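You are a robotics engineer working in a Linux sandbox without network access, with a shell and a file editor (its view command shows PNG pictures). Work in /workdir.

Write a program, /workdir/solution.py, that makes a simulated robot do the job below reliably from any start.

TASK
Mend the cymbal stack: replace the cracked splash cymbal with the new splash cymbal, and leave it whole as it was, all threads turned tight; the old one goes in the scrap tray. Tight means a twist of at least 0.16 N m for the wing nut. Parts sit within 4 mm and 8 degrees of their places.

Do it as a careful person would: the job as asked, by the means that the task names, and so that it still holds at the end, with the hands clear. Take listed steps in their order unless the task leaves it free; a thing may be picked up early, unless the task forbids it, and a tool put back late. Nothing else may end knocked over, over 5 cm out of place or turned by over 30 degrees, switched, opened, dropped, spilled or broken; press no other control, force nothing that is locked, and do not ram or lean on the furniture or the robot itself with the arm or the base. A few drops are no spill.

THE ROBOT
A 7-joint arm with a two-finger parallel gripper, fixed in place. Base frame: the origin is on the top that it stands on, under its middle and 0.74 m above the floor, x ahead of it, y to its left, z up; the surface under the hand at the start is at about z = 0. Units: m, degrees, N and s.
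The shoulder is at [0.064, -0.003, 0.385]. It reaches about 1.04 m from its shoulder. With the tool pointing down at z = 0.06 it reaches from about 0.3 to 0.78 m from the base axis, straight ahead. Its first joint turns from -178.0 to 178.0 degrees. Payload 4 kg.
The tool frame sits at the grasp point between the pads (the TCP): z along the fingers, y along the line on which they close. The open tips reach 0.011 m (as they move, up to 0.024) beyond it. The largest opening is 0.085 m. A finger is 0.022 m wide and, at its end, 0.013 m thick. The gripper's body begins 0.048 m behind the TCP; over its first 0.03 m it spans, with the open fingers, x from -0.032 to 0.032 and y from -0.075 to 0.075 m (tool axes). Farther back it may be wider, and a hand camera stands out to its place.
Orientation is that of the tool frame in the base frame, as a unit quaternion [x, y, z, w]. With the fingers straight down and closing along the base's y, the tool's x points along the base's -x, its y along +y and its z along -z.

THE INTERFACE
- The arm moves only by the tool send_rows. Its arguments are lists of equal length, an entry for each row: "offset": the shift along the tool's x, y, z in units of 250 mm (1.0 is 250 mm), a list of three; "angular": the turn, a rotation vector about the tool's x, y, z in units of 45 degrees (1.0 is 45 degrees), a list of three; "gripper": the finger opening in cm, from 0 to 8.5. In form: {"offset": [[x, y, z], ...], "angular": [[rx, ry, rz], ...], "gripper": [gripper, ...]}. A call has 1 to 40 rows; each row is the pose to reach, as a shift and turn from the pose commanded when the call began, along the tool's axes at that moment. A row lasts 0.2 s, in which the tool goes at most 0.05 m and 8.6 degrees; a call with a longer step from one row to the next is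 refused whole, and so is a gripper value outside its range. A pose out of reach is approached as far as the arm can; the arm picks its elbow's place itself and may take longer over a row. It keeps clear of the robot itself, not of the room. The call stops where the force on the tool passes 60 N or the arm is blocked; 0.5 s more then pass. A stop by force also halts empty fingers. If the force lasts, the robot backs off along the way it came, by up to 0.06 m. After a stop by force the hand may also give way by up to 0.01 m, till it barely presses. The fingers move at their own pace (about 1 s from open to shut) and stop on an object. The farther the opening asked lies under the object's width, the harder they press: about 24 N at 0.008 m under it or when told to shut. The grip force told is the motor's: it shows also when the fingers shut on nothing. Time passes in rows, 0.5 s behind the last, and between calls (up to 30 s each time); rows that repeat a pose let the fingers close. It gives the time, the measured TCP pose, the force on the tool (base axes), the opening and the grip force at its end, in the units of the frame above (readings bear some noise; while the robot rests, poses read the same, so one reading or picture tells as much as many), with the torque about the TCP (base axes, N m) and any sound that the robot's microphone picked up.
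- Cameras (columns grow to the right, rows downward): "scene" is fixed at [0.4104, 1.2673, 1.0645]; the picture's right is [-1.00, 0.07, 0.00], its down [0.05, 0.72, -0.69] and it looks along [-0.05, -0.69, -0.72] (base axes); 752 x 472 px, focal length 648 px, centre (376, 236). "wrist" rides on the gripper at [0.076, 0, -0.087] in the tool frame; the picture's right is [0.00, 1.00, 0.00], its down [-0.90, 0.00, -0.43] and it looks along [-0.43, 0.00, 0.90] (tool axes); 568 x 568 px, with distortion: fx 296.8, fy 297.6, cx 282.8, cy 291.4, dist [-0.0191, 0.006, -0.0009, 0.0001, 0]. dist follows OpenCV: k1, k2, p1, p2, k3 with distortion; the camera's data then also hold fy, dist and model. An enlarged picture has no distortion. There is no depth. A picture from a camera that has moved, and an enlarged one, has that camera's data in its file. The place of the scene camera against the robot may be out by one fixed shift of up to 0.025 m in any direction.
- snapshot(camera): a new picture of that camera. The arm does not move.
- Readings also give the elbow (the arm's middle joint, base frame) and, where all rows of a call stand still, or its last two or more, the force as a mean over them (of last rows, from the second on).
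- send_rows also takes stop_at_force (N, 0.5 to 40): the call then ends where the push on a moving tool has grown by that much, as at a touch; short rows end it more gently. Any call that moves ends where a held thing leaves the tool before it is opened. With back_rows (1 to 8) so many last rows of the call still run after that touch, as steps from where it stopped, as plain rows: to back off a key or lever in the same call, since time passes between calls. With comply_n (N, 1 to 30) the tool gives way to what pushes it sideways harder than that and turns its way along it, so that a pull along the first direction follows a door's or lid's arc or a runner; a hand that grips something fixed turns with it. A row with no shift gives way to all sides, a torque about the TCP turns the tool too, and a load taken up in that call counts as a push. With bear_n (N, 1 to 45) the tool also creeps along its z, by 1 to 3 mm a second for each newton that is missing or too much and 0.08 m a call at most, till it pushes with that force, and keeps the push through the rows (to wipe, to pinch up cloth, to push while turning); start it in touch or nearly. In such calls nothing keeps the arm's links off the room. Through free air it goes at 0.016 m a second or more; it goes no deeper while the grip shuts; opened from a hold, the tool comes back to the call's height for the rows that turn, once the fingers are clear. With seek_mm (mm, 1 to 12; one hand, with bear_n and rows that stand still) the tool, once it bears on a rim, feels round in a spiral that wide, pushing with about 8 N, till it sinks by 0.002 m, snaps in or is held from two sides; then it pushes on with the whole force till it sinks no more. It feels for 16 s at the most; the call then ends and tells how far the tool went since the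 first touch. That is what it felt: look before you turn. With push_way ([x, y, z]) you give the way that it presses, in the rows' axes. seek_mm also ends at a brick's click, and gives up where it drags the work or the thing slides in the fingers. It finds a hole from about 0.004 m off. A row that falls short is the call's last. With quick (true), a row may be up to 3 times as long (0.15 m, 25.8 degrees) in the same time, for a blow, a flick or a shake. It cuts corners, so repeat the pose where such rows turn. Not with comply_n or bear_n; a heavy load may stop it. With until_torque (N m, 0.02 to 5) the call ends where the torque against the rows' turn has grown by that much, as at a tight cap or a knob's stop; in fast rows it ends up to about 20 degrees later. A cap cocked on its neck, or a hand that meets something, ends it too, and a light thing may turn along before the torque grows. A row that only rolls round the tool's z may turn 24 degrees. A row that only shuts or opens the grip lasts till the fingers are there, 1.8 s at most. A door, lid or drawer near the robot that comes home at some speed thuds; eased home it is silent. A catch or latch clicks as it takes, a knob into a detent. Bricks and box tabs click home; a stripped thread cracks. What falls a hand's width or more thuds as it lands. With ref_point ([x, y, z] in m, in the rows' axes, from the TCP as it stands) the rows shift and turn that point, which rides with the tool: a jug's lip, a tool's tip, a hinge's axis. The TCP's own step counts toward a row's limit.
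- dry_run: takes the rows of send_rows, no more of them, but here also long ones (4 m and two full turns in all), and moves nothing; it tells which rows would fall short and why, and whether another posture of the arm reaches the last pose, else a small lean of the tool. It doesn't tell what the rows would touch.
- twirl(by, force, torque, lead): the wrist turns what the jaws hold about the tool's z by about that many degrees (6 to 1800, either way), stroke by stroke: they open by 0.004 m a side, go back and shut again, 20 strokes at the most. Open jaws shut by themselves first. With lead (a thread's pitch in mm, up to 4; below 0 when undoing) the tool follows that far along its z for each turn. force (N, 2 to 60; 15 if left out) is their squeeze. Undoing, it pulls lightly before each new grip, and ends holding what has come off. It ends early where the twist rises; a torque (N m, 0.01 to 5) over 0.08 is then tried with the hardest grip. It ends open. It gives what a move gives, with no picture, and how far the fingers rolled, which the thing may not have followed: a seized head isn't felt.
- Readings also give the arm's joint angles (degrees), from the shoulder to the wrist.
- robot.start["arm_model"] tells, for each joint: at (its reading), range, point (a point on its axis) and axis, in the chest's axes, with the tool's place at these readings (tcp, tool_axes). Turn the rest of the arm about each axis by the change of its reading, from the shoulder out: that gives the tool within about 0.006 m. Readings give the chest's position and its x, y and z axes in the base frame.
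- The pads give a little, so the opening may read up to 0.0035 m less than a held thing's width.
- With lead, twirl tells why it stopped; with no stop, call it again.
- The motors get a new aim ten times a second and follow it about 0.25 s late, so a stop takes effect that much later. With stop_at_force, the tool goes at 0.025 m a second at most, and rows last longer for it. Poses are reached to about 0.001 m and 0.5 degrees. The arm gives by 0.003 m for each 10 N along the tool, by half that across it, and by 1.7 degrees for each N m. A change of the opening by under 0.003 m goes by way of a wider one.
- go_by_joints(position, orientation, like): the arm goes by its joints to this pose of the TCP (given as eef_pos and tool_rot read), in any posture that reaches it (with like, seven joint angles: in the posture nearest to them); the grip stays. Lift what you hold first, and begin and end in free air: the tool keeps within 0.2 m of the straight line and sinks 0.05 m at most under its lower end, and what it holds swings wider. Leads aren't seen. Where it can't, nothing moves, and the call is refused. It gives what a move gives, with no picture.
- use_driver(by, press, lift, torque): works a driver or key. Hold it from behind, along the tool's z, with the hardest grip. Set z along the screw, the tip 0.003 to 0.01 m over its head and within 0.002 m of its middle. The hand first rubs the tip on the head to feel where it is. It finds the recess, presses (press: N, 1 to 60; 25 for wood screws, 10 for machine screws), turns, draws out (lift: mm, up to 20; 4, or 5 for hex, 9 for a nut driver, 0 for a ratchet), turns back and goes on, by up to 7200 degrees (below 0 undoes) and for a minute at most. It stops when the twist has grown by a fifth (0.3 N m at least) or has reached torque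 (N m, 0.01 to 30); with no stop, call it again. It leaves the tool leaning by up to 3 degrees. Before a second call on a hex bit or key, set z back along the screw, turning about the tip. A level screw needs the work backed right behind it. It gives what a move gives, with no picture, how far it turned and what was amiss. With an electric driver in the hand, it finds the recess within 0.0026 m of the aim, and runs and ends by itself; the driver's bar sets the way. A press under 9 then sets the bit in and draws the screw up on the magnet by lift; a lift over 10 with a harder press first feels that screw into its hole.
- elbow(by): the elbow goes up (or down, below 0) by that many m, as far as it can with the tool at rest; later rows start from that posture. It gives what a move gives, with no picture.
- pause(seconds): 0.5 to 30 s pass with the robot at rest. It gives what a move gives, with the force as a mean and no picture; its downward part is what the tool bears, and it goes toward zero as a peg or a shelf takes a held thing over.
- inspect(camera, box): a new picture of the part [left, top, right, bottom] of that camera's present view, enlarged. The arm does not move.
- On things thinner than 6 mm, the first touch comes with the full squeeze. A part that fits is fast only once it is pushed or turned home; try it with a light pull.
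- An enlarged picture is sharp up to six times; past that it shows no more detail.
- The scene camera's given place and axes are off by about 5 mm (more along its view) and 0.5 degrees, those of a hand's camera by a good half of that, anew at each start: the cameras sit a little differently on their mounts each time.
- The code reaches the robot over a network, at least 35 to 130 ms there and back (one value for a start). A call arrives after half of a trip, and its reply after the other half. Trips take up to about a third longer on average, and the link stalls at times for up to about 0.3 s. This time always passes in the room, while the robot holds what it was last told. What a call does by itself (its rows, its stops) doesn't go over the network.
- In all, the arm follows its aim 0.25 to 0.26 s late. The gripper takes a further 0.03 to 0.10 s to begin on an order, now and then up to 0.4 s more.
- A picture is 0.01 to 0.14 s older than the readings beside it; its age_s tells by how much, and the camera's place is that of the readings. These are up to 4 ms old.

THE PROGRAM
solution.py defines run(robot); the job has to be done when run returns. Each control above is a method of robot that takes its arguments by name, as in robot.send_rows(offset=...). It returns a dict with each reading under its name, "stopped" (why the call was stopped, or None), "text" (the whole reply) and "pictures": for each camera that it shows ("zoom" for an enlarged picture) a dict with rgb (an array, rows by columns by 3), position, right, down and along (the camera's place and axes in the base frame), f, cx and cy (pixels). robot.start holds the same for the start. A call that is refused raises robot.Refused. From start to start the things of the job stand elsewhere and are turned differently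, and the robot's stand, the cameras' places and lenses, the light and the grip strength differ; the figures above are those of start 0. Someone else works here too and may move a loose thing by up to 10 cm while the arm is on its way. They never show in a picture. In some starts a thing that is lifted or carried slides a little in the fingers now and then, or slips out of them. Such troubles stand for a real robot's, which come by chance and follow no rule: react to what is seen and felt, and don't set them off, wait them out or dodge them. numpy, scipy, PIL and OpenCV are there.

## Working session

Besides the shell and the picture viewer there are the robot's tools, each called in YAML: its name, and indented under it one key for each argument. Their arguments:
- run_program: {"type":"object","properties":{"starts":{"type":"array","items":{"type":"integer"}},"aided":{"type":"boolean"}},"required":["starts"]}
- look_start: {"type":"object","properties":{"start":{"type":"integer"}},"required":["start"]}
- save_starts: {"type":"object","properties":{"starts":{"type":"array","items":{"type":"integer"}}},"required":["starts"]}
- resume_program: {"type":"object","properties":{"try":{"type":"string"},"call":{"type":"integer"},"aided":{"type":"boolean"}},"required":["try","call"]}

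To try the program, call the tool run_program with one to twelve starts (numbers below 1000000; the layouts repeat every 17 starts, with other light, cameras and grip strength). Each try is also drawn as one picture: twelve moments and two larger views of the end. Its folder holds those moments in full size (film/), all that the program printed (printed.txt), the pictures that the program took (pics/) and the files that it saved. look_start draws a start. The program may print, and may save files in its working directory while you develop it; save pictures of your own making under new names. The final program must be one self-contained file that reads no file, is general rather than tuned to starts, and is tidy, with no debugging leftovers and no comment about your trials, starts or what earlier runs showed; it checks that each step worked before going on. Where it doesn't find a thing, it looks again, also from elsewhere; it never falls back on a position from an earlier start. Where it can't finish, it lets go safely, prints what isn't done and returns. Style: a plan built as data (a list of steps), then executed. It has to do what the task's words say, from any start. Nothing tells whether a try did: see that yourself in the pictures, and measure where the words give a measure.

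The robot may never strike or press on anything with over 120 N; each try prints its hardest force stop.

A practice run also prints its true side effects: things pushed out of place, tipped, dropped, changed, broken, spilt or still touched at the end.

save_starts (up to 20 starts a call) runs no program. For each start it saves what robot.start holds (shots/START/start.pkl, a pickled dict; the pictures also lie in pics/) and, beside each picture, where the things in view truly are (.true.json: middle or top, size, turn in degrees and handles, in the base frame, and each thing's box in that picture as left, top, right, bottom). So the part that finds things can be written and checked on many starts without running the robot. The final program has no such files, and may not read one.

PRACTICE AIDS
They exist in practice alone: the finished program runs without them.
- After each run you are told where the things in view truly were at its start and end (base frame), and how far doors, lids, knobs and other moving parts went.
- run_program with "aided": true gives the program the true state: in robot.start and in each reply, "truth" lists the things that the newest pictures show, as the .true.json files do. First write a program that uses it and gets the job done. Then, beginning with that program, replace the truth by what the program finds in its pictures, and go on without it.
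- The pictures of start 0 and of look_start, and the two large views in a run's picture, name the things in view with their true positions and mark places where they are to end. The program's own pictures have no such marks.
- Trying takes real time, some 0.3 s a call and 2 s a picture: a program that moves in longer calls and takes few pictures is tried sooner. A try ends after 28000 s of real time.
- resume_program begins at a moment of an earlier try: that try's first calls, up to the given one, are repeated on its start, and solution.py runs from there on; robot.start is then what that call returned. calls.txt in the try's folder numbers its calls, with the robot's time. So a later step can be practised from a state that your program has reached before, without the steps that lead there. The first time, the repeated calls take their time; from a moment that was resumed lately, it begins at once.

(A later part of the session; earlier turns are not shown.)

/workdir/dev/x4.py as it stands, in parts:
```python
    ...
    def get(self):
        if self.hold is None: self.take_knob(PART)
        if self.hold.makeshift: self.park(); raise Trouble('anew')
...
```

```bash
cd /workdir && sed -n 400,750p src/f_job.py; cat dev/probe.py; cat dev/mk.py; cat dev/x4.py
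```

```text
        self.arm.shift(-0.013 * UP, step=0.002, stop_at_force=2)
        self.check_hold()
        self.left(where)
        play = self.arm.place - pinch.row(pinch.tilt, 0.0)[0]
        self.arm.send([(place + play, axes, opening) for place, axes, opening in pinch.ramp()])

    def scrap(self):
        station = self.arm.go(self.tray_stations((self.hold.side,)), ignore=("tray",))
        tray = spot_tray([self.eye.look()], self.room.tray[0], 0.26)
        if tray.score > 0.5 and apart(tray.place, self.room.tray[0]) > 0.012:
            self.note_tray(tray)
            raise Trouble("the scrap tray is no longer where it was")
        self.lay(station, "tray")

    def slips_on(self):
        """Lowers the held part a little; True where the rod has gone into its bore, and into that of the felt in the chime."""
        part = self.hold.part
        if part is NUT:
            if not self.sink(ROD_TOP - 0.004, 0.001):
                self.arm.seek(4, 0.004)
            return self.holds(BY_HUB) and self.bore()[2] < ROD_TOP - 0.003
        if part is CHIME:
            return self.sink(ROD_TOP - 0.007, 0.001) and self.sight_hold()
        return self.sink(ROD_TOP - 0.009, 0.001)

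    def thread(self):
        """Lowers the held part over the rod, feeling round for its bore; one that will not go is set down to be taken anew."""
        part = self.hold.part
        offsets = spiral(0.0022, 4, heading_of(self.arm.tool[:, 2]), 2.5) if part in (OLD, NEW) else spiral(0.0016, 1 if part is NUT else 2)
        self.sight_hold()
        self.arm.settle(at(self.rod, self.bore()[2]), self.hold.bore, tries=1)
        if self.sink(ROD_TOP + 0.006, 0.005):
            for offset in offsets[:1] + offsets:
                self.arm.settle(at(self.rod + offset, ROD_TOP + 0.004), self.hold.bore, within=0.001)
                if self.slips_on():
                    return
                self.lift(ROD_TOP + 0.004)
                self.sight_hold()
        self.lift(0.19)
        if part not in (OLD, NEW):
            self.park()
        raise Trouble(f"the {part.name} does not go over the rod")

    def centre(self):
        """Feels for the rod on all sides of the bore, and gives the place of the TCP that has it in the middle."""
        middle, across = self.arm.tcp, self.arm.tool[:, 0]
        for way in (np.cross(UP, across), across):
            self.arm.settle(middle)
            start, touches = self.arm.place, []
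            for sense in (1, -1):
                self.arm.move(start + 0.004 * sense * way, step=0.0006, stop_at_force=2)
                touches.append(self.arm.tcp)
            middle = middle + way * ((np.mean(touches, axis=0) - middle) @ way)
        return middle

    def seat(self):
        """Lowers the threaded part to its seat; where it catches on the rod's sleeve, it feels round for the way on."""
        part, middle = self.hold.part, None
        for offset in spiral(0.0008, 1):
            if self.sink(part.seat + 0.005, 0.003) and self.sink(part.seat - 0.005, 0.001):
                break
            if self.bore()[2] < part.seat + 0.0035:
                return
            self.arm.shift(0.003 * UP)
            middle = self.centre() if middle is None else middle
            self.arm.settle(middle + offset, within=0.0004)
        self.lift(0.19)
        raise Trouble(f"the {part.name} does not seat")

    def stack(self):
        hold, part = self.hold, self.hold.part
        if isinstance(part, Dish):
            stations = self.pinches(part, "rod", at(self.rod, part.seat), (hold.side,))
            for station in stations:
                station.poses = [(at(self.rod, 0.19) - station.way.axes @ hold.bore, station.way.axes)] + station.poses[2::-1]
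        else:
            stations = [Station([(at(self.rod, z + part.grasp.over), facing(heading)) for z in (0.19, part.seat)]) for heading in range(0, 360, 30)]
        station = self.arm.go(stations, ignore=("stack",), level=self.level())
        self.sight_stack(self.eye.look())
        self.thread()
        self.seat()
        if part is FELT:
            self.rod = at((self.rod + self.bore()) / 2, 0.0)
        self.left("rod")
        if isinstance(part, Dish):
            self.leave_rim(station.way)
        else:
            self.arm.grip(hold.grasp.opened)
            self.arm.move(at(self.rod, 0.22))

    # The nut: the hand works it in strokes of half a turn; angles count anticlockwise from the stroke's end

    def nut_stations(self, headings, angles):
        """Stations over the rod, with the hand at one of the headings and at one of the angles of its stroke."""
        return [Station([(at(self.rod, z + BY_HUB.over), facing(heading - angle + turned)) for z, turned in
                         ((0.19, angle), (NUT_SEAT, angle), (NUT_SEAT, 90), (NUT_SEAT, 0), (NUT_SEAT, 90), (NUT_SEAT, 180))],
                        (heading - angle, angle), rank / 10)
                for heading in headings for rank, angle in enumerate(angles)]

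    def grip_nut(self, angles):
        """Grips the nut on the rod between its wings."""
        top = at(self.rod, NUT_SEAT + NUT_HEIGHT)
        self.sight_stack(self.look_down(top, 0.2))
        wings = NUT_LOOK.spot(self.eye.look(top, 0.04), self.rod, 0.003, NUT_SEAT).heading
        self.arm.move(self.arm.place, opening=BY_HUB.opened)
        station = self.arm.go(self.nut_stations((wings + 90, wings - 90), angles), ignore=("stack",))
        self.stroke_end, self.turned = station.way
        grip = station.poses[1][0]
        self.arm.move(grip + 0.036 * UP)
        if not self.arm.move(grip, step=0.004, stop_at_force=4):
            self.arm.move(*station.poses[0])
            raise Trouble("the fingers touched the nut from above")
        self.arm.settle(grip)
        self.shut_on(NUT, BY_HUB)

    def roll(self, to, step, lead, **options):
        """Rolls the hand to an angle of its stroke, rising by lead for each turn; False where that was cut short."""
        place, start = self.arm.place, self.turned

        def row(angle):
            return at(place, max(place[2] + lead * (angle - start) / 360, NUT_SEAT + BY_HUB.over - 0.001)), facing(self.stroke_end + angle)

        angles = np.linspace(start, to, math.ceil(abs(to - start) / step) + 1)[1:]
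        done = self.arm.send([(*row(angle), self.arm.opening) for angle in angles], **options)
        self.turned = to if done else (heading_of(self.arm.tool[:, 1]) - self.stroke_end + 90) % 360 - 90
        self.arm.place, self.arm.axes = row(self.turned)
        return done

    def wind(self, to, step=22.5, **options):
        """Turns the nut along its thread; a hand that is off centre swings round the rod, which tells where that is."""
        before, start = self.arm.tcp, self.turned
        done = self.roll(to, step, THREAD_PITCH, **options)
        if abs(self.turned - start) > 120:
            self.rod = self.rod + 0.5 * at((before + self.arm.tcp) / 2 - self.rod, 0.0)
        return done

    def grip_anew(self, to):
        """Lets go of the nut, goes to the other end of the stroke and grips it again."""
        self.arm.move(self.arm.place, opening=0.062)
        self.arm.move(at(self.rod, self.arm.place[2]))
        self.roll(to, 22.5, 0.0)
        self.shut_on(NUT, BY_HUB)

    def nut_is_fast(self):
        """Tries the nut with a light pull."""
        place = self.arm.place
        self.arm.move(place, rest=3)
        rest, fast = self.arm.force[2], False
        for rise in (0.0015, 0.003, 0.0045):
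            self.arm.move(place + rise * UP, rest=3)
            fast = self.arm.force[2] - rest < -2.5
            if fast:
                break
        self.arm.move(place)
        return fast

    def unscrew(self):
        self.grip_nut(range(0, 101, 20))
        self.wind(self.turned + 50, 8.0)
        strokes = round(2 * (THREAD_TOP - NUT_SEAT) / THREAD_PITCH)
        for stroke in range(2 * strokes):
            self.wind(180)
            if stroke >= strokes - 2 and not self.nut_is_fast():
                break
            self.grip_anew(0)
        else:
            raise Trouble("the nut does not come off")
        self.took(Hold(NUT, BY_HUB, np.array([0.0, 0.0, BY_HUB.over]), self.arm.tool.T))
        self.lift(0.19)

    def twist(self, samples=4):
        """The torque about the rod, as a mean."""
        return np.mean([self.arm.read(self.robot.pause(seconds=0.5))["torque"][2] for _ in range(samples)])

    def set_nut_on(self):
        self.stroke_end, self.turned = self.arm.go(self.nut_stations(range(0, 360, 15), [180]), ignore=("stack",)).way
        self.sight_stack(self.eye.look())
        self.thread()
        self.sink(THREAD_TOP - 0.004, 0.001, 4)
        self.left("rod")

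    def start_thread(self):
        if not self.holds(BY_HUB):
            self.grip_nut(range(180, 79, -20))
            if self.nut_is_fast():
                return
        for _ in range(6):
            self.wind(0, 15.0, bear_n=4)
            self.arm.place = at(self.arm.place, self.arm.tcp[2] - 0.001)
            fast = self.nut_is_fast()
            self.grip_anew(180)
            if fast:
                return
        raise Trouble("the nut does not take the thread")

    def nip_up(self):
        """Turns the nut on in small steps till it is tight; False where it turns out to be still running free."""
        for step in range(25):
            if self.turned < 1:
                self.grip_anew(180)
            self.wind(max(self.turned - 4, 0))
            twist = self.twist()
            if twist > 1.35 * TIGHT:
                return True
            if step >= 4 and twist < 0.25 * TIGHT:
                break
        return False

    def tighten(self):
        if not self.holds(BY_HUB):
            self.grip_nut(range(180, 79, -20))
        for _ in range(22):
            if self.turned < 1:
                self.grip_anew(180)
            near = self.arm.place[2] - BY_HUB.over < NUT_SEAT + 0.002
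            if not self.wind(0, 10.0 if near else 22.5, until_torque=0.1) and self.nip_up():
                return self.back_off()
        raise Trouble("the nut does not get tight")

    # Steps

    def bring(self, part, goal):
        if self.where[part] == goal:
            return
        if self.hold is None:
            if part is NUT and self.where[part] == "rod":
                self.unscrew()
            else:
                (self.take_dish if isinstance(part, Dish) else self.take_knob)(part)
        if self.hold.makeshift:
            self.park()
            raise Trouble(f"the {part.name} had to be set down to be taken anew")
        {"table": self.park, "tray": self.scrap, "rod": self.set_nut_on if part is NUT else self.stack}[goal]()

    def lies_in_tray(self, view):
        sighting = OLD.look.spot(view, self.room.tray[0], 0.1, TRAY_FLOOR + SPLASH_HEIGHT - SHEET)
        return sighting.score > 0.35 and self.room.off_tray(sighting.place) < -SPLASH_RADIUS / 2

    def check_tray(self):
        if not (self.lies_in_tray(self.eye.look()) or self.lies_in_tray(self.look_down(at(self.room.tray[0], 0.0), 0.36))):
            raise Trouble("the cracked splash is not to be seen in the tray")

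    def check_stack(self):
        view = self.look_down(at(self.rod, NUT_SEAT), 0.25, 0.1)
        if STACK_LOOK.spot(view, self.rod, 0.01).score < 0.6 or NUT.look.spot(view, self.rod, 0.01, NUT_SEAT).score < 0.35:
            raise Trouble("the stack does not look whole")

    # After trouble

    def back_off(self):
        """Takes the fingers off the nut, where they hold it on the rod."""
        if self.hold is None and self.holds(BY_HUB):
            self.arm.grip(0.062)
            self.arm.shift(0.08 * UP)

    def recover(self):
        """Finds out where a part that left the fingers has fallen: back on the rod or the holder, into the tray or on the table."""
        part, last = self.hold.part, at(self.bore(), 0.0)
        seats = {"rod": at(self.rod, THREAD_TOP if part is NUT else part.seat)}
        if part is NEW:
            seats["holder"] = at(self.room.things["holder"][0][0], HOLDER_SEAT)
        self.left("astray" if isinstance(part, Knob) else "table")
        self.note(part, last)
        self.arm.shift(0.04 * UP, opening=0.062)
        for where, place in seats.items():
            if apart(place, last) < 0.06 and part.look.spot(self.look_down(place, 0.2, part.radius + 0.03), place, 0.004, place[2]).score > 0.5:
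                self.forget(part)
                self.where[part] = where
                return self.note_stack() if where == "rod" else self.note(part, place)
        if part is OLD and self.lies_in_tray(self.look_down(at(self.room.tray[0], 0.0), 0.36)):
            self.forget(part)
            self.where[part] = "tray"
        elif part is CHIME:
            self.locate(part)

    def put_aside(self):
        if self.hold is not None:
            self.park()

    def put_back(self):
        if self.hold is not None:
            self.stack()

    def withdraw(self):
        self.back_off()
        self.arm.move(at(self.arm.place, max(self.arm.place[2], 0.25)))

    def attempt(self, title, action, *arguments):
        """Runs a step, again where it meets with trouble; False where it could not be done."""
        slipped = False
        for _ in range(8):
            try:
                if slipped and self.hold is not None:
                    self.recover()
                slipped = False
                action(self, *arguments)
                return True
            except (Trouble, self.robot.Refused) as trouble:
                print(f"{title}: {trouble}")
                slipped = isinstance(trouble, Slipped) or (self.hold is not None and not self.holds(self.hold.grasp))
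                try:
                    self.back_off()
                except (Trouble, self.robot.Refused):
                    pass
        return False


# Each step: its title, whether later steps depend on it, what to do and with what.
PLAN = [
    ("find the stack, the new splash and the tray", True, Job.survey),
    ("measure the stack", True, Job.measure),
    ("plan where parts can be set down", True, Job.reserve),
    ("unscrew the wing nut and set it down", True, Job.bring, NUT, "table"),
    ("take off the chime with the top felt", True, Job.bring, CHIME, "table"),
    ("take off the middle felt", True, Job.bring, FELT, "table"),
    ("put the cracked splash in the scrap tray", True, Job.bring, OLD, "tray"),
    ("see that it lies in the tray", False, Job.check_tray),
    ("put the new splash on the rod", True, Job.bring, NEW, "rod"),
    ("put the middle felt back", True, Job.bring, FELT, "rod"),
    ("put the chime back with the top felt", True, Job.bring, CHIME, "rod"),
    ("set the wing nut on the rod", True, Job.bring, NUT, "rod"),
    ("start it on its thread", True, Job.start_thread),
    ("turn the wing nut tight", True, Job.tighten),
    ("see that the stack is whole", False, Job.check_stack),
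]

# What is done instead of the rest where a needed step fails.
RETREAT = [
    ("set down what is held", Job.put_aside),
    ("put it on the rod, where there is no other room", Job.put_back),
    ("lift the hand clear", Job.withdraw),
]


def run(robot):
    job, undone = Job(robot), []
    for number, (title, needed, *step) in enumerate(PLAN):
        if job.attempt(title, *step):
            continue
        undone.append(title)
        if needed:
            undone += [later[0] for later in PLAN[number + 1:]]
            for way_out in RETREAT:
                job.attempt(*way_out)
            break
    print("Not done: " + "; ".join(undone) if undone else "Done.")


# ---- development probe ----
import pickle as _pk, json as _json, sys as _sys, time as _time, traceback as _tb
_run = run
class _Spy:
    def __init__(s, robot):
        s._r = robot; s.start = robot.start; s.Refused = robot.Refused; s.n = 0; s.f = open('trace.txt', 'w'); s.meta = []; s.t = 0; s.truth = {}; s.gos = []; s.last = robot.start; s.inject = None; s.rnd = np.random.default_rng(1)
    def __getattr__(s, name):
        fn = getattr(s._r, name)
        def call(**kw):
            fr = _sys._getframe(1); who = []; job = None
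            while fr:
                if fr.f_code.co_name not in ('send', 'call', 'run', '<listcomp>', '<genexpr>', 'bring', 'travel', 'att', 'test') and fr.f_globals is globals(): who.append(fr.f_code.co_name)
                if isinstance(fr.f_locals.get('self'), Job): job = fr.f_locals['self']
                fr = fr.f_back
            who = '>'.join(who[::-1])
            if s.inject and job is not None and job.hold is not None and s.inject(who, name, kw):
                s.inject = None; arm = job.arm; rnd = s.rnd
                way = np.array(kw['position']) - arm.place if name == 'go_by_joints' else arm.axes @ np.array(kw['offset'][-1]) * 0.25
                L = np.linalg.norm(way); step = min(0.035, L / 4) if name == 'go_by_joints' else min(L / len(kw['offset']), 0.005 if 'stop_at_force' in kw else 1)
                k = int(rnd.integers(0, max(1, min(35, int(L / max(step, 1e-4)) - 3)))); g0 = arm.opening * 100; g1 = min(8.5, arm.gap * 100 + 1.5)
                offs = [(arm.axes.T @ (way / max(L, 1e-6) * min(L, step * (i + 1))) / 0.25).tolist() for i in range(k + 4)]
                s.f.write(f'   INJECT {who} after {k} rows of {step*1e3:.0f} mm\n')
                o = s._r.send_rows(offset=offs, angular=[[0, 0, 0]] * (k + 4), gripper=[g0] * k + [g1] * 4); s.n += 1
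                o = s._r.send_rows(offset=[[0, 0, 0]] * 3, angular=[[0, 0, 0]] * 3, gripper=[g1, g0, g0]); o = dict(o, stopped='the held thing left the tool')
                name_ = name; fn_ = lambda o=o, **kw: o
            else: fn_ = fn
            try: o = fn_(**kw)
            except s.Refused as e:
                s.f.write(f'REFUSED {who} {name} {e}\n'); s.f.flush(); raise
            s.n += 1; o0 = o
            if 'time' not in o: o = dict(s.last, pictures=o.get('pictures'), truth=o.get('truth'), text='')
            s.last = o; s.t = o['time']
            R = Rotation.from_quat(o['tool_rot']).as_matrix()
            ex = [l[:110] for l in o['text'].split('\n') if l and not l.startswith(('time', 'eef_pos', 'tool_rot', 'ft_force', 'torque', 'finger_gap', 'gripper_force', 'joint angles', 'elbow', 'chest', 'joints allow', 'truth', 'mean force'))]
            F = o.get('mean force', o['ft_force'])
            line = f"{s.n} {o['time']:.0f} {who} {np.round(np.array(o['eef_pos'])*1e3,1).tolist()} h{heading_of(R[:,1]):.0f} F{np.round(F,1).tolist()} T{o['torque'][2]} g{o['finger_gap']*1e3:.1f}/{o['gripper_force']:.0f}"
            if name == 'go_by_joints': line += f" q{np.round(o['joint angles']).astype(int).tolist()} dq{np.abs(np.array(o['joint angles'])-kw['like']).max():.0f}"
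            if o.get('pictures') and name in ('snapshot', 'inspect'):
                pic = list(o['pictures'].values())[0]
                tr = o.get('truth') or []
                s.meta.append(dict(n=s.n, who=who, cam=list(o['pictures'])[0], tcp=o['eef_pos'], rot=o['tool_rot'], gap=o['finger_gap'], truth=tr, f=pic['f'], cx=pic['cx'],
                                   mount=[m.tolist() for m in job.eye.mount] if job and hasattr(job, 'eye') else None, rod=None if job is None or getattr(job, 'rod', None) is None else job.rod.tolist(),
                                   hold=None if job is None or getattr(job, 'hold', None) is None else [job.hold.part.name, job.hold.bore.tolist(), job.hold.axes.tolist(), job.hold.side]))
                _json.dump(s.meta, open('meta.json', 'w'))
                line += ' PIC' + str(len(s.meta) - 1) + ' ' + ' '.join(f"{t['name'].split()[-1 if 'spl' not in t['name'] else 0]}{np.round(np.array(t.get('centre',t.get('top')))*1e3).astype(int).tolist()}/{t.get('tilt')}" for t in tr if any(k in t['name'] for k in ('splash', 'felt', 'chime', 'nut')))
            s.f.write(line + ' ' + ' | '.join(ex) + '\n'); s.f.flush()
            return o0
        return call
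def run(robot):
    spy = _Spy(robot)
    _spot = Look.spot
    def spot(self, *a, **k):
        r = _spot(self, *a, **k); spy.f.write('   spot ' + (f'r{self.rims[0][0]*1e3:.0f}' if hasattr(self, 'rims') else f't{self.tilt:.0f}/{self.roll:.0f}') + f' {np.round(r.place*1e3,1).tolist()} {r.score:.2f} {r.heading}\n'); return r
    Look.spot = spot
    _go = Arm.go
    def go(self, *a, **k):
        room = self.planner.room
        if room.cells is not None and not hasattr(spy, 'mapped'):
            spy.mapped = 1; _pk.dump(dict(cells=room.cells[0, 0], table_margin=room.table_margin.astype('f4'), tall_distance=room.tall_distance.astype('f4'), unseen=room.unseen.astype('f4'), start={k: v for k, v in robot.start.items() if k != 'pictures'}), open('room.pkl', 'wb'))
        spy.gos.append(dict(n=spy.n, things=dict(room.things), tray=room.tray, wall=room.wall, load=self.planner.load, joints=self.joints, stations=[(x.poses, x.cost) for x in a[0]], k=k, a=a[1:])); _pk.dump(spy.gos, open('gos.pkl', 'wb'))
        t = _time.process_time(); r = _go(self, *a, **k); spy.f.write(f'   go cost {r.cost:.1f} of {len(a[0])} cpu {_time.process_time()-t:.1f}\n'); return r
    Arm.go = go
    _sh = Job.sight_hold
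    def sh(self):
        b = self.hold.bore.copy(); r = _sh(self); spy.f.write(f'   sight {self.hold.part.name} ' + ('' if r else 'None') + str(np.round((self.hold.bore - b) * 1e3, 1).tolist()) + '\n'); return r
    Job.sight_hold = sh
    _init = Trouble.__init__
    def init(self, *a): _init(self, *a); spy.f.write(f'   TROUBLE {a}\n')
    Trouble.__init__ = init
    _att = Job.attempt
    def att(self, title, *a):
        if self.hold is None and self.rod is not None and self.room.cells is not None:
            spy.states[title] = dict(n=spy.n, where={k.name: v for k, v in self.where.items()}, places={k.name: v for k, v in self.places.items()}, lanes={k.name: v for k, v in self.lanes.items()},
                                     sides={k.name: v for k, v in self.sides.items()}, rod=self.rod, things=dict(self.room.things), tray=self.room.tray, wall=self.room.wall, mount=self.eye.mount,
                                     arm=(self.arm.place, self.arm.axes, self.arm.opening))
            spy.states['grids'] = dict(cell0=self.room.cells[150, 150], table=np.packbits(self.room.table_margin > 0), tall=np.packbits(self.room.tall_distance == 0), unseen=(self.room.unseen * 25).round().astype('u1'), shape=self.room.unseen.shape)
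            spy.states['start'] = {k: (v if k != 'pictures' else {'wrist': {a: b for a, b in v['wrist'].items() if a != 'rgb'}}) for k, v in spy.start.items() if k not in ('truth',)}
            _pk.dump(spy.states, open('states.pkl', 'wb'))
        return _att(self, title, *a)
    Job.attempt = att
    spy.states = {}
    try:
        if 'STATE' in globals():
            import zlib, base64
            st, gr, start = _pk.loads(zlib.decompress(base64.b64decode(STATE)))
            start['pictures']['wrist']['rgb'] = np.zeros((568, 568, 3), 'u1'); spy.start = start
            job = Job(spy); job.arm.read(robot.start if 'eef_pos' in robot.start else spy.pause(seconds=0.5)); job.arm.read(spy.pause(seconds=0.5)); job.arm.place, job.arm.axes, job.arm.opening = st['arm']
            P = {p.name: p for p in globals().values() if isinstance(p, Part)}
            for k in ('where', 'places', 'lanes', 'sides'): getattr(job, k).update({P[a]: b for a, b in st[k].items()})
            job.rod, job.eye.mount = st['rod'], st['mount']; r = job.room; r.things, r.tray, r.wall = st['things'], st['tray'], st['wall']
            un = lambda m: np.unpackbits(m)[:gr['shape'][0] * gr['shape'][1]].reshape(gr['shape']) > 0
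            r.cells = grid(gr['cell0'], 0.75, Room.CELL); r.table_margin = ndimage.distance_transform_edt(un(gr['table'])) * Room.CELL
            r.tall_distance = ndimage.distance_transform_edt(~un(gr['tall'])) * Room.CELL if un(gr['tall']).any() else np.ones(gr['shape']); r.unseen = gr['unseen'] / 25
            r.table_top = cv2.fillConvexPoly(np.zeros(gr['shape'], np.float32), cv2.convexHull(np.argwhere(un(gr['table']))[:, ::-1].astype(np.int32)), 1.0); job.note_stack()
            test(job, spy)
        else: _run(spy)
    except Exception: print(_tb.format_exc()[-900:]); spy.f.write(_tb.format_exc())
    spy.f.close()
# mk.py RUN STEP-substring TESTFILE : builds a resumable test program
import sys,pickle,zlib,base64,glob
S=pickle.load(open('/workdir/runs/'+sys.argv[1]+'/states.pkl','rb'))
k=[k for k in S if sys.argv[2] in k][0]
src=''.join(open(f).read() for f in sorted(glob.glob('/workdir/src/[a-y]_*.py')))+open('/workdir/dev/probe.py').read()
src+='\nSTATE=%r\n'%base64.b64encode(zlib.compress(pickle.dumps((S[k],S['grids'],S['start'])),9))+open('/workdir/dev/'+sys.argv[3]).read()+'\n'+'\n'.join(sys.argv[4:])+'\n'
open('/workdir/solution.py','w').write(src); compile(src,'s','exec'); print(k,'call',S[k]['n'],len(src))
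def tru(spy, key):
    return [t for t in (spy.last.get('truth') or []) if key in t['name']]
def test(job, spy):
    arm = job.arm; spy.rnd = np.random.default_rng(SEED); key = 'nut' if PART is NUT else 'felt'
    _loc = Job.locate
    def loc(self, part):
        s = _loc(self, part); t = sorted(tru(spy, key), key=lambda t: apart(t['centre'], s.place))
        print(f'  seen t{s.tilt:.0f} s{s.score:.2f} r{apart(s.place, self.rod)*1e3:.0f}', t and f"true t{t[0]['tilt']} z{t[0]['centre'][2]} off {apart(t[0]['centre'], s.place)*1e3:.0f}")
        return s
    Job.locate = loc
    _rec = Job.recover
    def rec(self):
        b = self.bore(); _rec(self); self.look_down(at(b, 0), 0.45)
        print(f'drop at r{apart(b, job.rod)*1e3:.0f} z{b[2]*1e3:.0f}:', self.where[PART], [f"r{apart(t['centre'], job.rod)*1e3:.0f} z{t['centre'][2]*1e3:.0f} t{t['tilt']}" for t in tru(spy, key) if t['centre'][2] < 0.09 or abs(t['centre'][2] - 0.101) > 0.001 or t['tilt']])
        if STOP and any(t['centre'][2] > 0.03 and apart(t['centre'], job.rod) > 0.004 for t in tru(spy, key)):
            for h in (0, 120): self.look_down(at(job.rod, 0.13), 0.22, 0.085, headings=range(h, h + 120, 30))
            raise SystemError('on the stack')
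    Job.recover = rec
    def get(self):
        if self.hold is None: self.take_knob(PART)
        if self.hold.makeshift: self.park(); raise Trouble('anew')
    def carry(self):
        if self.hold is None: get(self); self.park()
        else: self.park()
    for i in range(N):
        if not job.attempt('take', get): return
        arm.go([Station([(at(job.rod, 0.19 + PART.grasp.over), facing(h))]) for h in range(0, 360, 30)])
        spy.inject = lambda who, name, kw: name == 'go_by_joints'
        if not job.attempt('park', carry): return
```

```bash
cd /workdir && ls runs | tail -20; cat dev/tr.sh; cat runs/044_start63/printed.txt; grep -n "TROUBLE\|go cost\|INJECT" runs/044_start63/trace.txt | head -80
```

```text
031_start69
031_start70
031_start71
031_start72
031_start73
031_start74
032_start63
032_start71
033_start63
034_start63
035_start63
036_start63
037_start63
038_start63
039_start63
040_start63
041_start63
042_start63
043_start63
044_start63
#!/bin/bash
# tr.sh run from to [exclude-regex]
awk -v a=$2 -v b=$3 '{ if ($1 ~ /^[0-9]+$/) n=$1; if (n>=a && n<=b) print }' /workdir/runs/$1/trace.txt | grep -vE "${4:-zzzz}" | sed -E 's/>shift>move|>move|>go>go/ /; s/stopped in row ([0-9]+): the (force|torque).*/STOP\1/; s/ PIC([0-9]+) .*/ PIC\1/; s/, /,/g; s/  +/ /g' | cut -c1-${W:-170}
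  seen t0 s0.82 r203 true t0 z0.012 off 0
park: the part left the fingers
drop at r140 z190: astray ['r146 z10 t90']
  seen t90 s0.45 r152 true t90 z0.01 off 6
park: the part left the fingers
drop at r144 z9: astray ['r131 z10 t90']
  seen t90 s0.49 r134 true t90 z0.01 off 5
park: anew
  seen t0 s0.63 r170 true t0 z0.012 off 1
  seen t0 s0.70 r202 true t0 z0.012 off 1
park: the part left the fingers
drop at r174 z194: astray ['r41 z150 t16']
  seen t0 s0.44 r41 true t16 z0.15 off 0
park: anew
  seen t0 s0.78 r192 true t0 z0.012 off 0
  seen t0 s0.77 r191 true t0 z0.012 off 0
park: the part left the fingers
drop at r176 z192: astray ['r288 z10 t90']
  seen t90 s0.48 r290 true t90 z0.01 off 4
park: anew
  seen t0 s0.64 r265 true t0 z0.012 off 1
  seen t0 s0.61 r201 true t0 z0.012 off 1
park: the part left the fingers
drop at r176 z191: astray ['r207 z10 t90']
  seen t90 s0.54 r206 true t90 z0.01 off 7
park: anew
  seen t0 s0.65 r214 true t0 z0.012 off 0
  seen t0 s0.81 r202 true t0 z0.012 off 0
park: the part left the fingers
drop at r142 z194: astray ['r1 z152 t0']
  seen t90 s0.39 r69 true t0 z0.152 off 70
park: the fingers touched something on the way to the wing nut
  seen t90 s0.39 r315 true t0 z0.152 off 314
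park: a pose was out of reach
  seen t90 s0.38 r214 true t0 z0.152 off 213
park: the fingers touched something on the way to the wing nut
  seen t140 s0.39 r72 true t0 z0.152 off 71
park: no clear way for the arm
  seen t90 s0.47 r75 true t0 z0.152 off 76
park: the fingers touched something on the way to the wing nut
  seen t90 s0.38 r71 true t0 z0.152 off 70
park: the fingers touched something on the way to the wing nut
  seen t90 s0.41 r66 true t0 z0.152 off 66
park: the fingers touched something on the way to the wing nut
3:   go cost 0.1 of 12 cpu 0.0
7:   go cost 0.3 of 28 cpu 0.1
21:   go cost 1.0 of 12 cpu 0.2
22:   INJECT attempt>carry>park>go>go after 0 rows of 35 mm
24:   TROUBLE ('the part left the fingers',)
27:   go cost 0.0 of 12 cpu 0.1
30:   go cost 0.1 of 12 cpu 0.0
45:   go cost 32.0 of 28 cpu 0.1
51:   TROUBLE ('the part left the fingers',)
54:   go cost 0.1 of 12 cpu 0.1
57:   go cost 0.1 of 12 cpu 0.1
72:   go cost 29.6 of 28 cpu 0.1
84:   go cost 6.2 of 240 cpu 0.6
89:   TROUBLE ('anew',)
91:   go cost 0.1 of 12 cpu 0.1
106:   go cost 2.1 of 28 cpu 0.1
114:   go cost 0.7 of 240 cpu 0.4
120:   go cost 0.1 of 12 cpu 0.1
124:   go cost 0.1 of 28 cpu 0.1
136:   go cost 0.8 of 12 cpu 0.4
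137:   INJECT attempt>carry>park>go>go after 1 rows of 35 mm
139:   TROUBLE ('the part left the fingers',)
142:   go cost 0.0 of 12 cpu 0.0
145:   go cost 0.1 of 12 cpu 0.0
160:   go cost 0.3 of 7 cpu 0.0
175:   go cost 0.1 of 12 cpu 0.0
190:   go cost 0.2 of 4 cpu 0.0
201:   go cost 2.3 of 240 cpu 0.7
206:   TROUBLE ('anew',)
208:   go cost 0.1 of 12 cpu 0.1
212:   go cost 0.1 of 28 cpu 0.1
225:   go cost 0.7 of 240 cpu 0.4
231:   go cost 0.1 of 12 cpu 0.1
235:   go cost 0.1 of 28 cpu 0.1
244:   go cost 0.9 of 12 cpu 0.2
245:   INJECT attempt>carry>park>go>go after 1 rows of 35 mm
247:   TROUBLE ('the part left the fingers',)
250:   go cost 0.0 of 12 cpu 0.0
253:   go cost 0.1 of 12 cpu 0.0
268:   go cost 0.3 of 7 cpu 0.0
284:   go cost 34.0 of 28 cpu 0.1
298:   go cost 5.1 of 240 cpu 1.0
303:   TROUBLE ('anew',)
305:   go cost 0.6 of 12 cpu 0.0
320:   go cost 0.6 of 28 cpu 0.1
328:   go cost 0.8 of 240 cpu 0.4
334:   go cost 0.1 of 12 cpu 0.0
338:   go cost 0.1 of 28 cpu 0.1
348:   go cost 0.9 of 12 cpu 0.2
349:   INJECT attempt>carry>park>go>go after 1 rows of 35 mm
351:   TROUBLE ('the part left the fingers',)
354:   go cost 0.0 of 12 cpu 0.0
357:   go cost 0.1 of 12 cpu 0.0
372:   go cost 32.8 of 28 cpu 0.1
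385:   go cost 4.0 of 240 cpu 0.6
390:   TROUBLE ('anew',)
392:   go cost 0.1 of 12 cpu 0.0
407:   go cost 1.3 of 28 cpu 0.1
420:   go cost 0.7 of 240 cpu 0.4
426:   go cost 0.1 of 12 cpu 0.1
430:   go cost 0.1 of 28 cpu 0.2
440:   go cost 0.9 of 12 cpu 0.3
441:   INJECT attempt>carry>park>go>go after 0 rows of 35 mm
443:   TROUBLE ('the part left the fingers',)
446:   go cost 0.0 of 12 cpu 0.0
449:   go cost 0.1 of 12 cpu 0.0
464:   go cost 0.3 of 7 cpu 0.0
479:   go cost 0.0 of 12 cpu 0.0
494:   go cost 0.6 of 12 cpu 0.0
509:   go cost 0.1 of 12 cpu 0.1
524:   go cost 76.2 of 12 cpu 0.0
539:   go cost 0.1 of 12 cpu 0.0
553:   TROUBLE ('no clear way for the arm',)
555:   go cost 0.1 of 12 cpu 0.0
571:   go cost 1.1 of 12 cpu 0.0
586:   go cost 0.2 of 12 cpu 0.0
600:   TROUBLE ('no clear way for the arm',)
601:   TROUBLE ('no clear way for the arm',)
605:   go cost 2.0 of 12 cpu 0.1
619:   TROUBLE ('no clear way for the arm',)
```

```bash
cd /workdir && grep -v "^   spot" runs/044_start63/trace.txt | sed -n '/INJECT.*after 0 rows/,$p' | tail -n 175 | grep -n "take_knob\|TROUBLE\|go cost" | grep -v locate | sed -E 's/attempt>carry>get>//; s/, /,/g' | cut -c1-220 | head -90
```

```text
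2:   TROUBLE ('no clear way for the arm',)
3:   TROUBLE ('no clear way for the arm',)
5:   go cost 0.1 of 12 cpu 0.1
8:   TROUBLE ('no clear way for the arm',)
9:   TROUBLE ('no clear way for the arm',)
11:   go cost 0.2 of 12 cpu 0.0
14:   TROUBLE ('no clear way for the arm',)
18:   go cost 2.3 of 12 cpu 0.0
24:   go cost 0.4 of 12 cpu 0.0
27:   TROUBLE ('no clear way for the arm',)
28:   TROUBLE ('no clear way for the arm',)
29:   TROUBLE ('no clear way for the arm',)
30:   TROUBLE ('no clear way for the arm',)
33:   go cost 0.2 of 12 cpu 0.1
37:   go cost 0.3 of 7 cpu 0.1
40:442 1267 take_knob>go>go [302.6,530.1,182.6] h-150 F[-0.5,-0.4,-1.2] T-0.03 g68.6/0 q[70,45,-3,85,22,45,-148] dq2 
41:443 1269 take_knob>go>go [366.6,450.4,57.5] h-120 F[0.2,1.4,0.2] T-0.01 g68.6/0 q[78,69,0,76,49,63,-142] dq0 
42:   go cost 88.2 of 28 cpu 0.3
43:444 1269 take_knob>move [366.6,450.3,57.7] h-120 F[-0.3,-0.1,-0.2] T0.0 g68.6/0 
44:445 1271 take_knob>move [378.6,442.7,44.0] h-120 F[0.0,0.1,-0.2] T-0.02 g68.6/0 
45:446 1272 take_knob>move [386.9,439.0,34.6] h-120 F[-0.5,0.0,1.5] T-0.03 g68.5/1 stopped in row 5: the force on the tool changed by as much as was asked; the commanded pose now lies on the ro
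46:447 1274 take_knob>move [364.9,449.4,59.3] h-120 F[0.5,-0.4,0.2] T0.0 g68.3/0 
47:   TROUBLE ('the fingers touched something on the way to the wing nut',)
50:   go cost 0.2 of 12 cpu 0.1
54:   go cost 0.3 of 7 cpu 0.0
58:   go cost 0.1 of 12 cpu 0.0
62:   go cost 0.1 of 12 cpu 0.0
66:   go cost 0.2 of 12 cpu 0.0
71:   go cost 0.2 of 12 cpu 0.0
76:   go cost 0.2 of 12 cpu 0.0
81:   go cost 0.2 of 12 cpu 0.0
84:   TROUBLE ('no clear way for the arm',)
85:   TROUBLE ('no clear way for the arm',)
86:   TROUBLE ('no clear way for the arm',)
87:   TROUBLE ('no clear way for the arm',)
88:   TROUBLE ('no clear way for the arm',)
91:   go cost 0.6 of 12 cpu 0.0
96:   go cost 1.7 of 12 cpu 0.1
99:   TROUBLE ('no clear way for the arm',)
100:   TROUBLE ('no clear way for the arm',)
101:484 1385 take_knob>go>go [263.0,248.9,238.5] h-165 F[-0.6,-0.3,0.2] T-0.03 g68.3/0 q[8,20,-48,127,19,34,-143] dq3 
102:485 1387 take_knob>go>go [232.2,375.2,190.2] h-148 F[0.4,0.0,0.0] T-0.01 g68.3/0 q[39,32,-32,117,27,29,-147] dq2 
103:486 1389 take_knob>go>go [243.0,340.9,83.8] h-137 F[-0.1,-0.1,0.3] T0.02 g68.3/0 q[65,48,-11,111,37,36,-152] dq1 
104:487 1391 take_knob>go>go [298.7,337.4,57.5] h-120 F[0.2,0.4,-0.3] T-0.03 g68.3/0 q[93,63,14,104,42,44,-152] dq2 
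105:   go cost 146.5 of 28 cpu 0.2
106:488 1392 take_knob>move [298.5,337.3,57.3] h-120 F[-0.0,0.2,0.2] T-0.03 g68.3/0 
107:489 1393 take_knob>move [311.3,330.0,44.5] h-120 F[1.0,-0.1,-0.3] T-0.01 g68.3/0 
108:490 1395 take_knob>move [318.3,325.5,34.8] h-120 F[-0.5,-0.6,1.2] T0.04 g68.3/0 stopped in row 6: the force on the tool changed by as much as was asked; the commanded pose now lies on the ro
109:491 1396 take_knob>move [297.0,338.1,59.1] h-120 F[-0.5,0.3,0.6] T0.01 g68.3/0 
110:   TROUBLE ('the fingers touched something on the way to the wing nut',)
113:   go cost 0.1 of 12 cpu 0.1
117:   go cost 0.3 of 7 cpu 0.1
121:   go cost 0.1 of 12 cpu 0.0
125:   go cost 0.1 of 12 cpu 0.1
129:   go cost 0.1 of 12 cpu 0.0
133:   go cost 0.3 of 12 cpu 0.0
137:   go cost 0.2 of 12 cpu 0.0
142:   go cost 0.2 of 12 cpu 0.0
146:   go cost 4.0 of 12 cpu 0.0
152:   go cost 1.5 of 12 cpu 0.1
155:   TROUBLE ('no clear way for the arm',)
159:   go cost 0.3 of 12 cpu 0.0
162:   TROUBLE ('no clear way for the arm',)
163:   TROUBLE ('no clear way for the arm',)
164:   TROUBLE ('no clear way for the arm',)
165:   TROUBLE ('no clear way for the arm',)
166:   TROUBLE ('no clear way for the arm',)
167:531 1531 take_knob>go>go [478.5,531.7,247.1] h-108 F[0.2,0.0,-0.3] T0.0 g68.3/0 q[56,57,-3,46,14,75,-78] dq1 
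168:532 1533 take_knob>go>go [240.5,663.6,253.9] h-92 F[-0.5,0.1,-0.5] T0.01 g68.3/0 q[82,54,-3,53,25,68,-96] dq2 
169:533 1537 take_knob>go>go [346.6,432.3,58.7] h-108 F[-0.2,-0.2,-0.7] T0.02 g68.3/0 q[82,64,2,92,60,51,-150] dq2 
170:   go cost 198.4 of 28 cpu 0.2
171:534 1538 take_knob>move [346.8,432.5,58.8] h-108 F[0.2,-0.1,-0.1] T-0.05 g68.3/0 
172:535 1539 take_knob>move [360.2,427.5,44.0] h-108 F[0.2,-0.1,-0.1] T0.0 g68.3/0 
173:536 1541 take_knob>move [368.6,425.7,36.2] h-108 F[-0.8,-1.2,0.9] T0.0 g68.7/0 stopped in row 5: the force on the tool changed by as much as was asked; the commanded pose now lies on the ro
174:537 1542 take_knob>move [346.2,432.5,59.7] h-108 F[-0.5,-0.4,0.9] T0.04 g68.6/0 
175:   TROUBLE ('the fingers touched something on the way to the wing nut',)
```

```bash
cd /workdir && python3 - <<'E'
import json
m=json.load(open('runs/044_start63/meta.json'))
last=None
for i,x in enumerate(m):
    for t in x['truth']:
        if 'leaflet' in t['name']:
            c=[round(v,3) for v in t.get('centre',t.get('top'))]
            if c!=last: print(i,x['n'],c,t.get('tilt'),x['who']); last=c
E
awk '$1>=370 && $1<=415' runs/044_start63/trace.txt | grep -E "^[0-9]" | sed -E 's/attempt>carry>get>//; s/, /,/g; s/ PIC([0-9]+) .*/ PIC\1/' | cut -c1-200
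```

```text
0 3 [0.387, -0.017, 0.133] 0 attempt>get>take_knob>loc>locate>look_down>look
101 382 [0.472, 0.063, 0.133] 0 attempt>carry>get>take_knob>loc>locate>look_down>look
109 401 [0.476, 0.05, 0.133] 0 attempt>carry>get>take_knob>loc>locate>look_down>look
370 1060 take_knob>loc>locate>look_down>go>go [378.3,148.9,455.1] h-72 F[-0.1,-0.1,0.0] T-0.01 g68.0/0 q[15,5,-8,93,-2,81,-5] dq3 
371 1062 take_knob>loc>locate>look_down>go>go [378.0,-1.5,464.6] h-66 F[0.5,0.7,-0.2] T-0.02 g68.0/0 q[0,-1,4,97,-4,82,29] dq26 
372 1066 take_knob>loc>locate>look_down>go>go [321.5,-119.6,466.4] h-59 F[0.2,-0.6,0.4] T-0.01 g68.0/0 q[-59,-6,-26,100,-7,82,65] dq5 
373 1068 take_knob>loc>locate>look_down>go>go [235.6,-193.9,458.5] h-53 F[0.7,-0.1,-1.0] T0.02 g68.0/0 q[-94,-10,-34,104,-8,83,98] dq8 
374 1071 take_knob>loc>locate>look_down>go>go [139.2,-226.2,440.0] h-48 F[-0.3,-0.2,0.1] T0.0 g68.0/0 q[-142,-17,-50,108,-13,84,136] dq1 
375 1074 take_knob>loc>locate>look_down>go>go [139.2,-226.0,249.8] h-48 F[-0.7,-0.2,-0.3] T0.0 g68.0/0 q[-125,13,-62,134,18,41,92] dq1 
376 1074 take_knob>loc>locate>look_down>look [139.2,-226.0,249.8] h-48 F[-0.7,-0.2,-0.3] T0.0 g68.0/0 PIC99
377 1074 take_knob>loc>locate>make_out>look [139.2,-226.0,249.8] h-48 F[-0.7,-0.2,-0.3] T0.0 g68.0/0 PIC100
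378 1086 take_knob>loc>locate>look_down>go>go [354.0,-99.3,285.1] h10 F[0.0,0.2,0.9] T0.02 g68.0/0 q[-89,23,-74,124,17,44,106] dq0 
379 1088 take_knob>loc>locate>look_down>go>go [394.0,178.2,353.6] h67 F[1.1,0.3,0.3] T0.0 g68.0/0 q[-52,33,-88,114,17,48,118] dq2 
380 1090 take_knob>loc>locate>look_down>go>go [468.6,166.6,287.9] h83 F[0.2,-0.4,1.0] T0.01 g68.0/0 q[-24,35,-54,101,15,53,142] dq1 
381 1092 take_knob>loc>locate>look_down>go>go [542.9,146.2,249.8] h102 F[-0.8,0.1,0.4] T-0.03 g68.0/0 q[4,37,-21,87,15,58,163] dq2 
382 1092 take_knob>loc>locate>look_down>look [542.9,146.2,249.8] h102 F[-0.8,0.1,0.4] T-0.03 g68.0/0 PIC101
383 1092 take_knob>loc>locate>make_out>look [542.9,146.2,249.8] h102 F[-0.8,0.1,0.4] T-0.03 g68.0/0 PIC102
384 1102 take_knob>loc>locate>look_down>go>go [543.2,316.0,249.6] h102 F[0.1,-0.8,0.1] T0.0 g68.0/0 q[31,44,-3,70,2,66,157] dq3 
385 1102 take_knob>loc>locate>look_down>look [543.2,316.0,249.6] h102 F[0.1,-0.8,0.1] T0.0 g68.0/0 PIC103
386 1102 take_knob>loc>locate>make_out>look [543.2,316.0,249.6] h102 F[0.1,-0.8,0.1] T0.0 g68.0/0 PIC104
387 1110 take_knob>loc>locate>look_down>go>go [373.3,486.1,249.8] h102 F[-0.2,1.0,0.2] T0.03 g68.0/0 q[57,44,-1,70,1,66,135] dq1 
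388 1110 take_knob>loc>locate>look_down>look [373.3,486.1,249.8] h102 F[-0.2,1.0,0.2] T0.03 g68.0/0 PIC105
389 1110 take_knob>loc>locate>make_out>look [373.3,486.1,249.8] h102 F[-0.2,1.0,0.2] T0.03 g68.0/0 PIC106
390 1119 take_knob>loc>locate>look_down>go>go [542.5,466.4,249.3] h72 F[0.5,-0.9,0.1] T0.0 g68.0/0 q[44,59,0,39,0,82,118] dq1 
391 1119 take_knob>loc>locate>look_down>look [542.5,466.4,249.3] h72 F[0.5,-0.9,0.1] T0.0 g68.0/0 PIC107
392 1119 take_knob>loc>locate>make_out>look [542.5,466.4,249.3] h72 F[0.5,-0.9,0.1] T0.0 g68.0/0 PIC108
393 1127 take_knob>go>go [587.4,349.6,150.3] h54 F[0.5,-0.1,0.8] T0.01 g68.0/0 q[38,57,0,62,9,60,102] dq0 
394 1129 take_knob>go>go [565.3,237.8,74.6] h42 F[-5.1,2.8,6.0] T-0.19 g70.6/3 q[31,56,-1,85,21,39,84] dq2 
395 1130 take_knob>move [565.1,237.5,74.2] h42 F[-5.0,3.8,5.6] T-0.17 g70.6/3 
396 1130 take_knob>move [564.6,237.9,74.0] h42 F[-1.4,2.8,1.6] T-0.04 g70.4/0 stopped in row 1: the force on the tool changed by as much as was asked; the commanded pose now lies on the ro
397 1132 take_knob>move [563.9,238.4,72.7] h42 F[-0.6,1.7,1.3] T-0.06 g70.4/0 stopped in row 3: the force on the tool changed by as much as was asked; the commanded pose now lies on the ro
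398 1132 take_knob>move [564.1,238.6,73.1] h42 F[-0.6,2.6,1.5] T-0.07 g70.4/0 
399 1134 take_knob>loc>locate>look_down>go>go [563.9,239.0,220.4] h42 F[-1.1,-0.2,0.3] T0.04 g68.6/0 q[28,43,-6,81,19,57,89] dq1 
400 1138 take_knob>loc>locate>look_down>go>go [543.8,205.8,249.9] h-48 F[-1.2,0.2,0.7] T-0.01 g68.6/0 q[24,37,1,83,-1,60,20] dq1 
401 1138 take_knob>loc>locate>look_down>look [543.8,205.8,249.9] h-48 F[-1.2,0.2,0.7] T-0.01 g68.6/0 PIC109
402 1138 take_knob>loc>locate>make_out>look [543.8,205.8,249.9] h-48 F[-1.2,0.2,0.7] T-0.01 g68.6/0 PIC110
403 1152 take_knob>loc>locate>look_down>go>go [564.2,267.9,249.5] h-168 F[0.5,-0.4,-0.4] T-0.01 g68.6/0 q[28,43,1,72,-1,65,-105] dq1 
404 1152 take_knob>loc>locate>look_down>look [564.2,267.9,249.5] h-168 F[0.5,-0.4,-0.4] T-0.01 g68.6/0 PIC111
405 1152 take_knob>loc>locate>make_out>look [564.2,267.9,249.5] h-168 F[0.5,-0.4,-0.4] T-0.01 g68.6/0 PIC112
406 1160 take_knob>loc>locate>look_down>go>go [370.9,381.0,385.6] h-138 F[0.1,0.1,-0.3] T-0.03 g68.6/0 q[50,26,0,76,0,78,-99] dq0 
407 1160 take_knob>loc>locate>look_down>look [370.9,381.0,385.6] h-138 F[0.1,0.1,-0.3] T-0.03 g68.6/0 PIC113
408 1160 take_knob>loc>locate>make_out>look [370.9,381.0,385.6] h-138 F[0.1,0.1,-0.3] T-0.03 g68.6/0 PIC114
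409 1168 take_knob>loc>locate>look_down>go>go [547.5,429.0,249.3] h-138 F[-1.0,0.3,0.6] T-0.01 g68.6/0 q[42,55,1,48,-1,77,-89] dq1 
410 1168 take_knob>loc>locate>look_down>look [547.5,429.0,249.3] h-138 F[-1.0,0.3,0.6] T-0.01 g68.6/0 PIC115
411 1168 take_knob>loc>locate>make_out>look [547.5,429.0,249.3] h-138 F[-1.0,0.3,0.6] T-0.01 g68.6/0 PIC116
412 1177 take_knob>loc>locate>look_down>go>go [485.7,356.1,255.3] h-153 F[-0.5,1.2,-0.5] T-0.01 g68.6/0 q[41,40,2,76,-2,63,-101] dq2 
413 1179 take_knob>loc>locate>look_down>go>go [394.0,267.2,250.2] h-168 F[0.6,-0.1,0.1] T0.01 g68.6/0 q[39,26,1,104,0,50,-116] dq1 
414 1179 take_knob>loc>locate>look_down>look [394.0,267.2,250.2] h-168 F[0.6,-0.1,0.1] T0.01 g68.6/0 PIC117
415 1179 take_knob>loc>locate>make_out>look [394.0,267.2,250.2] h-168 F[0.6,-0.1,0.1] T0.01 g68.6/0 PIC118
```

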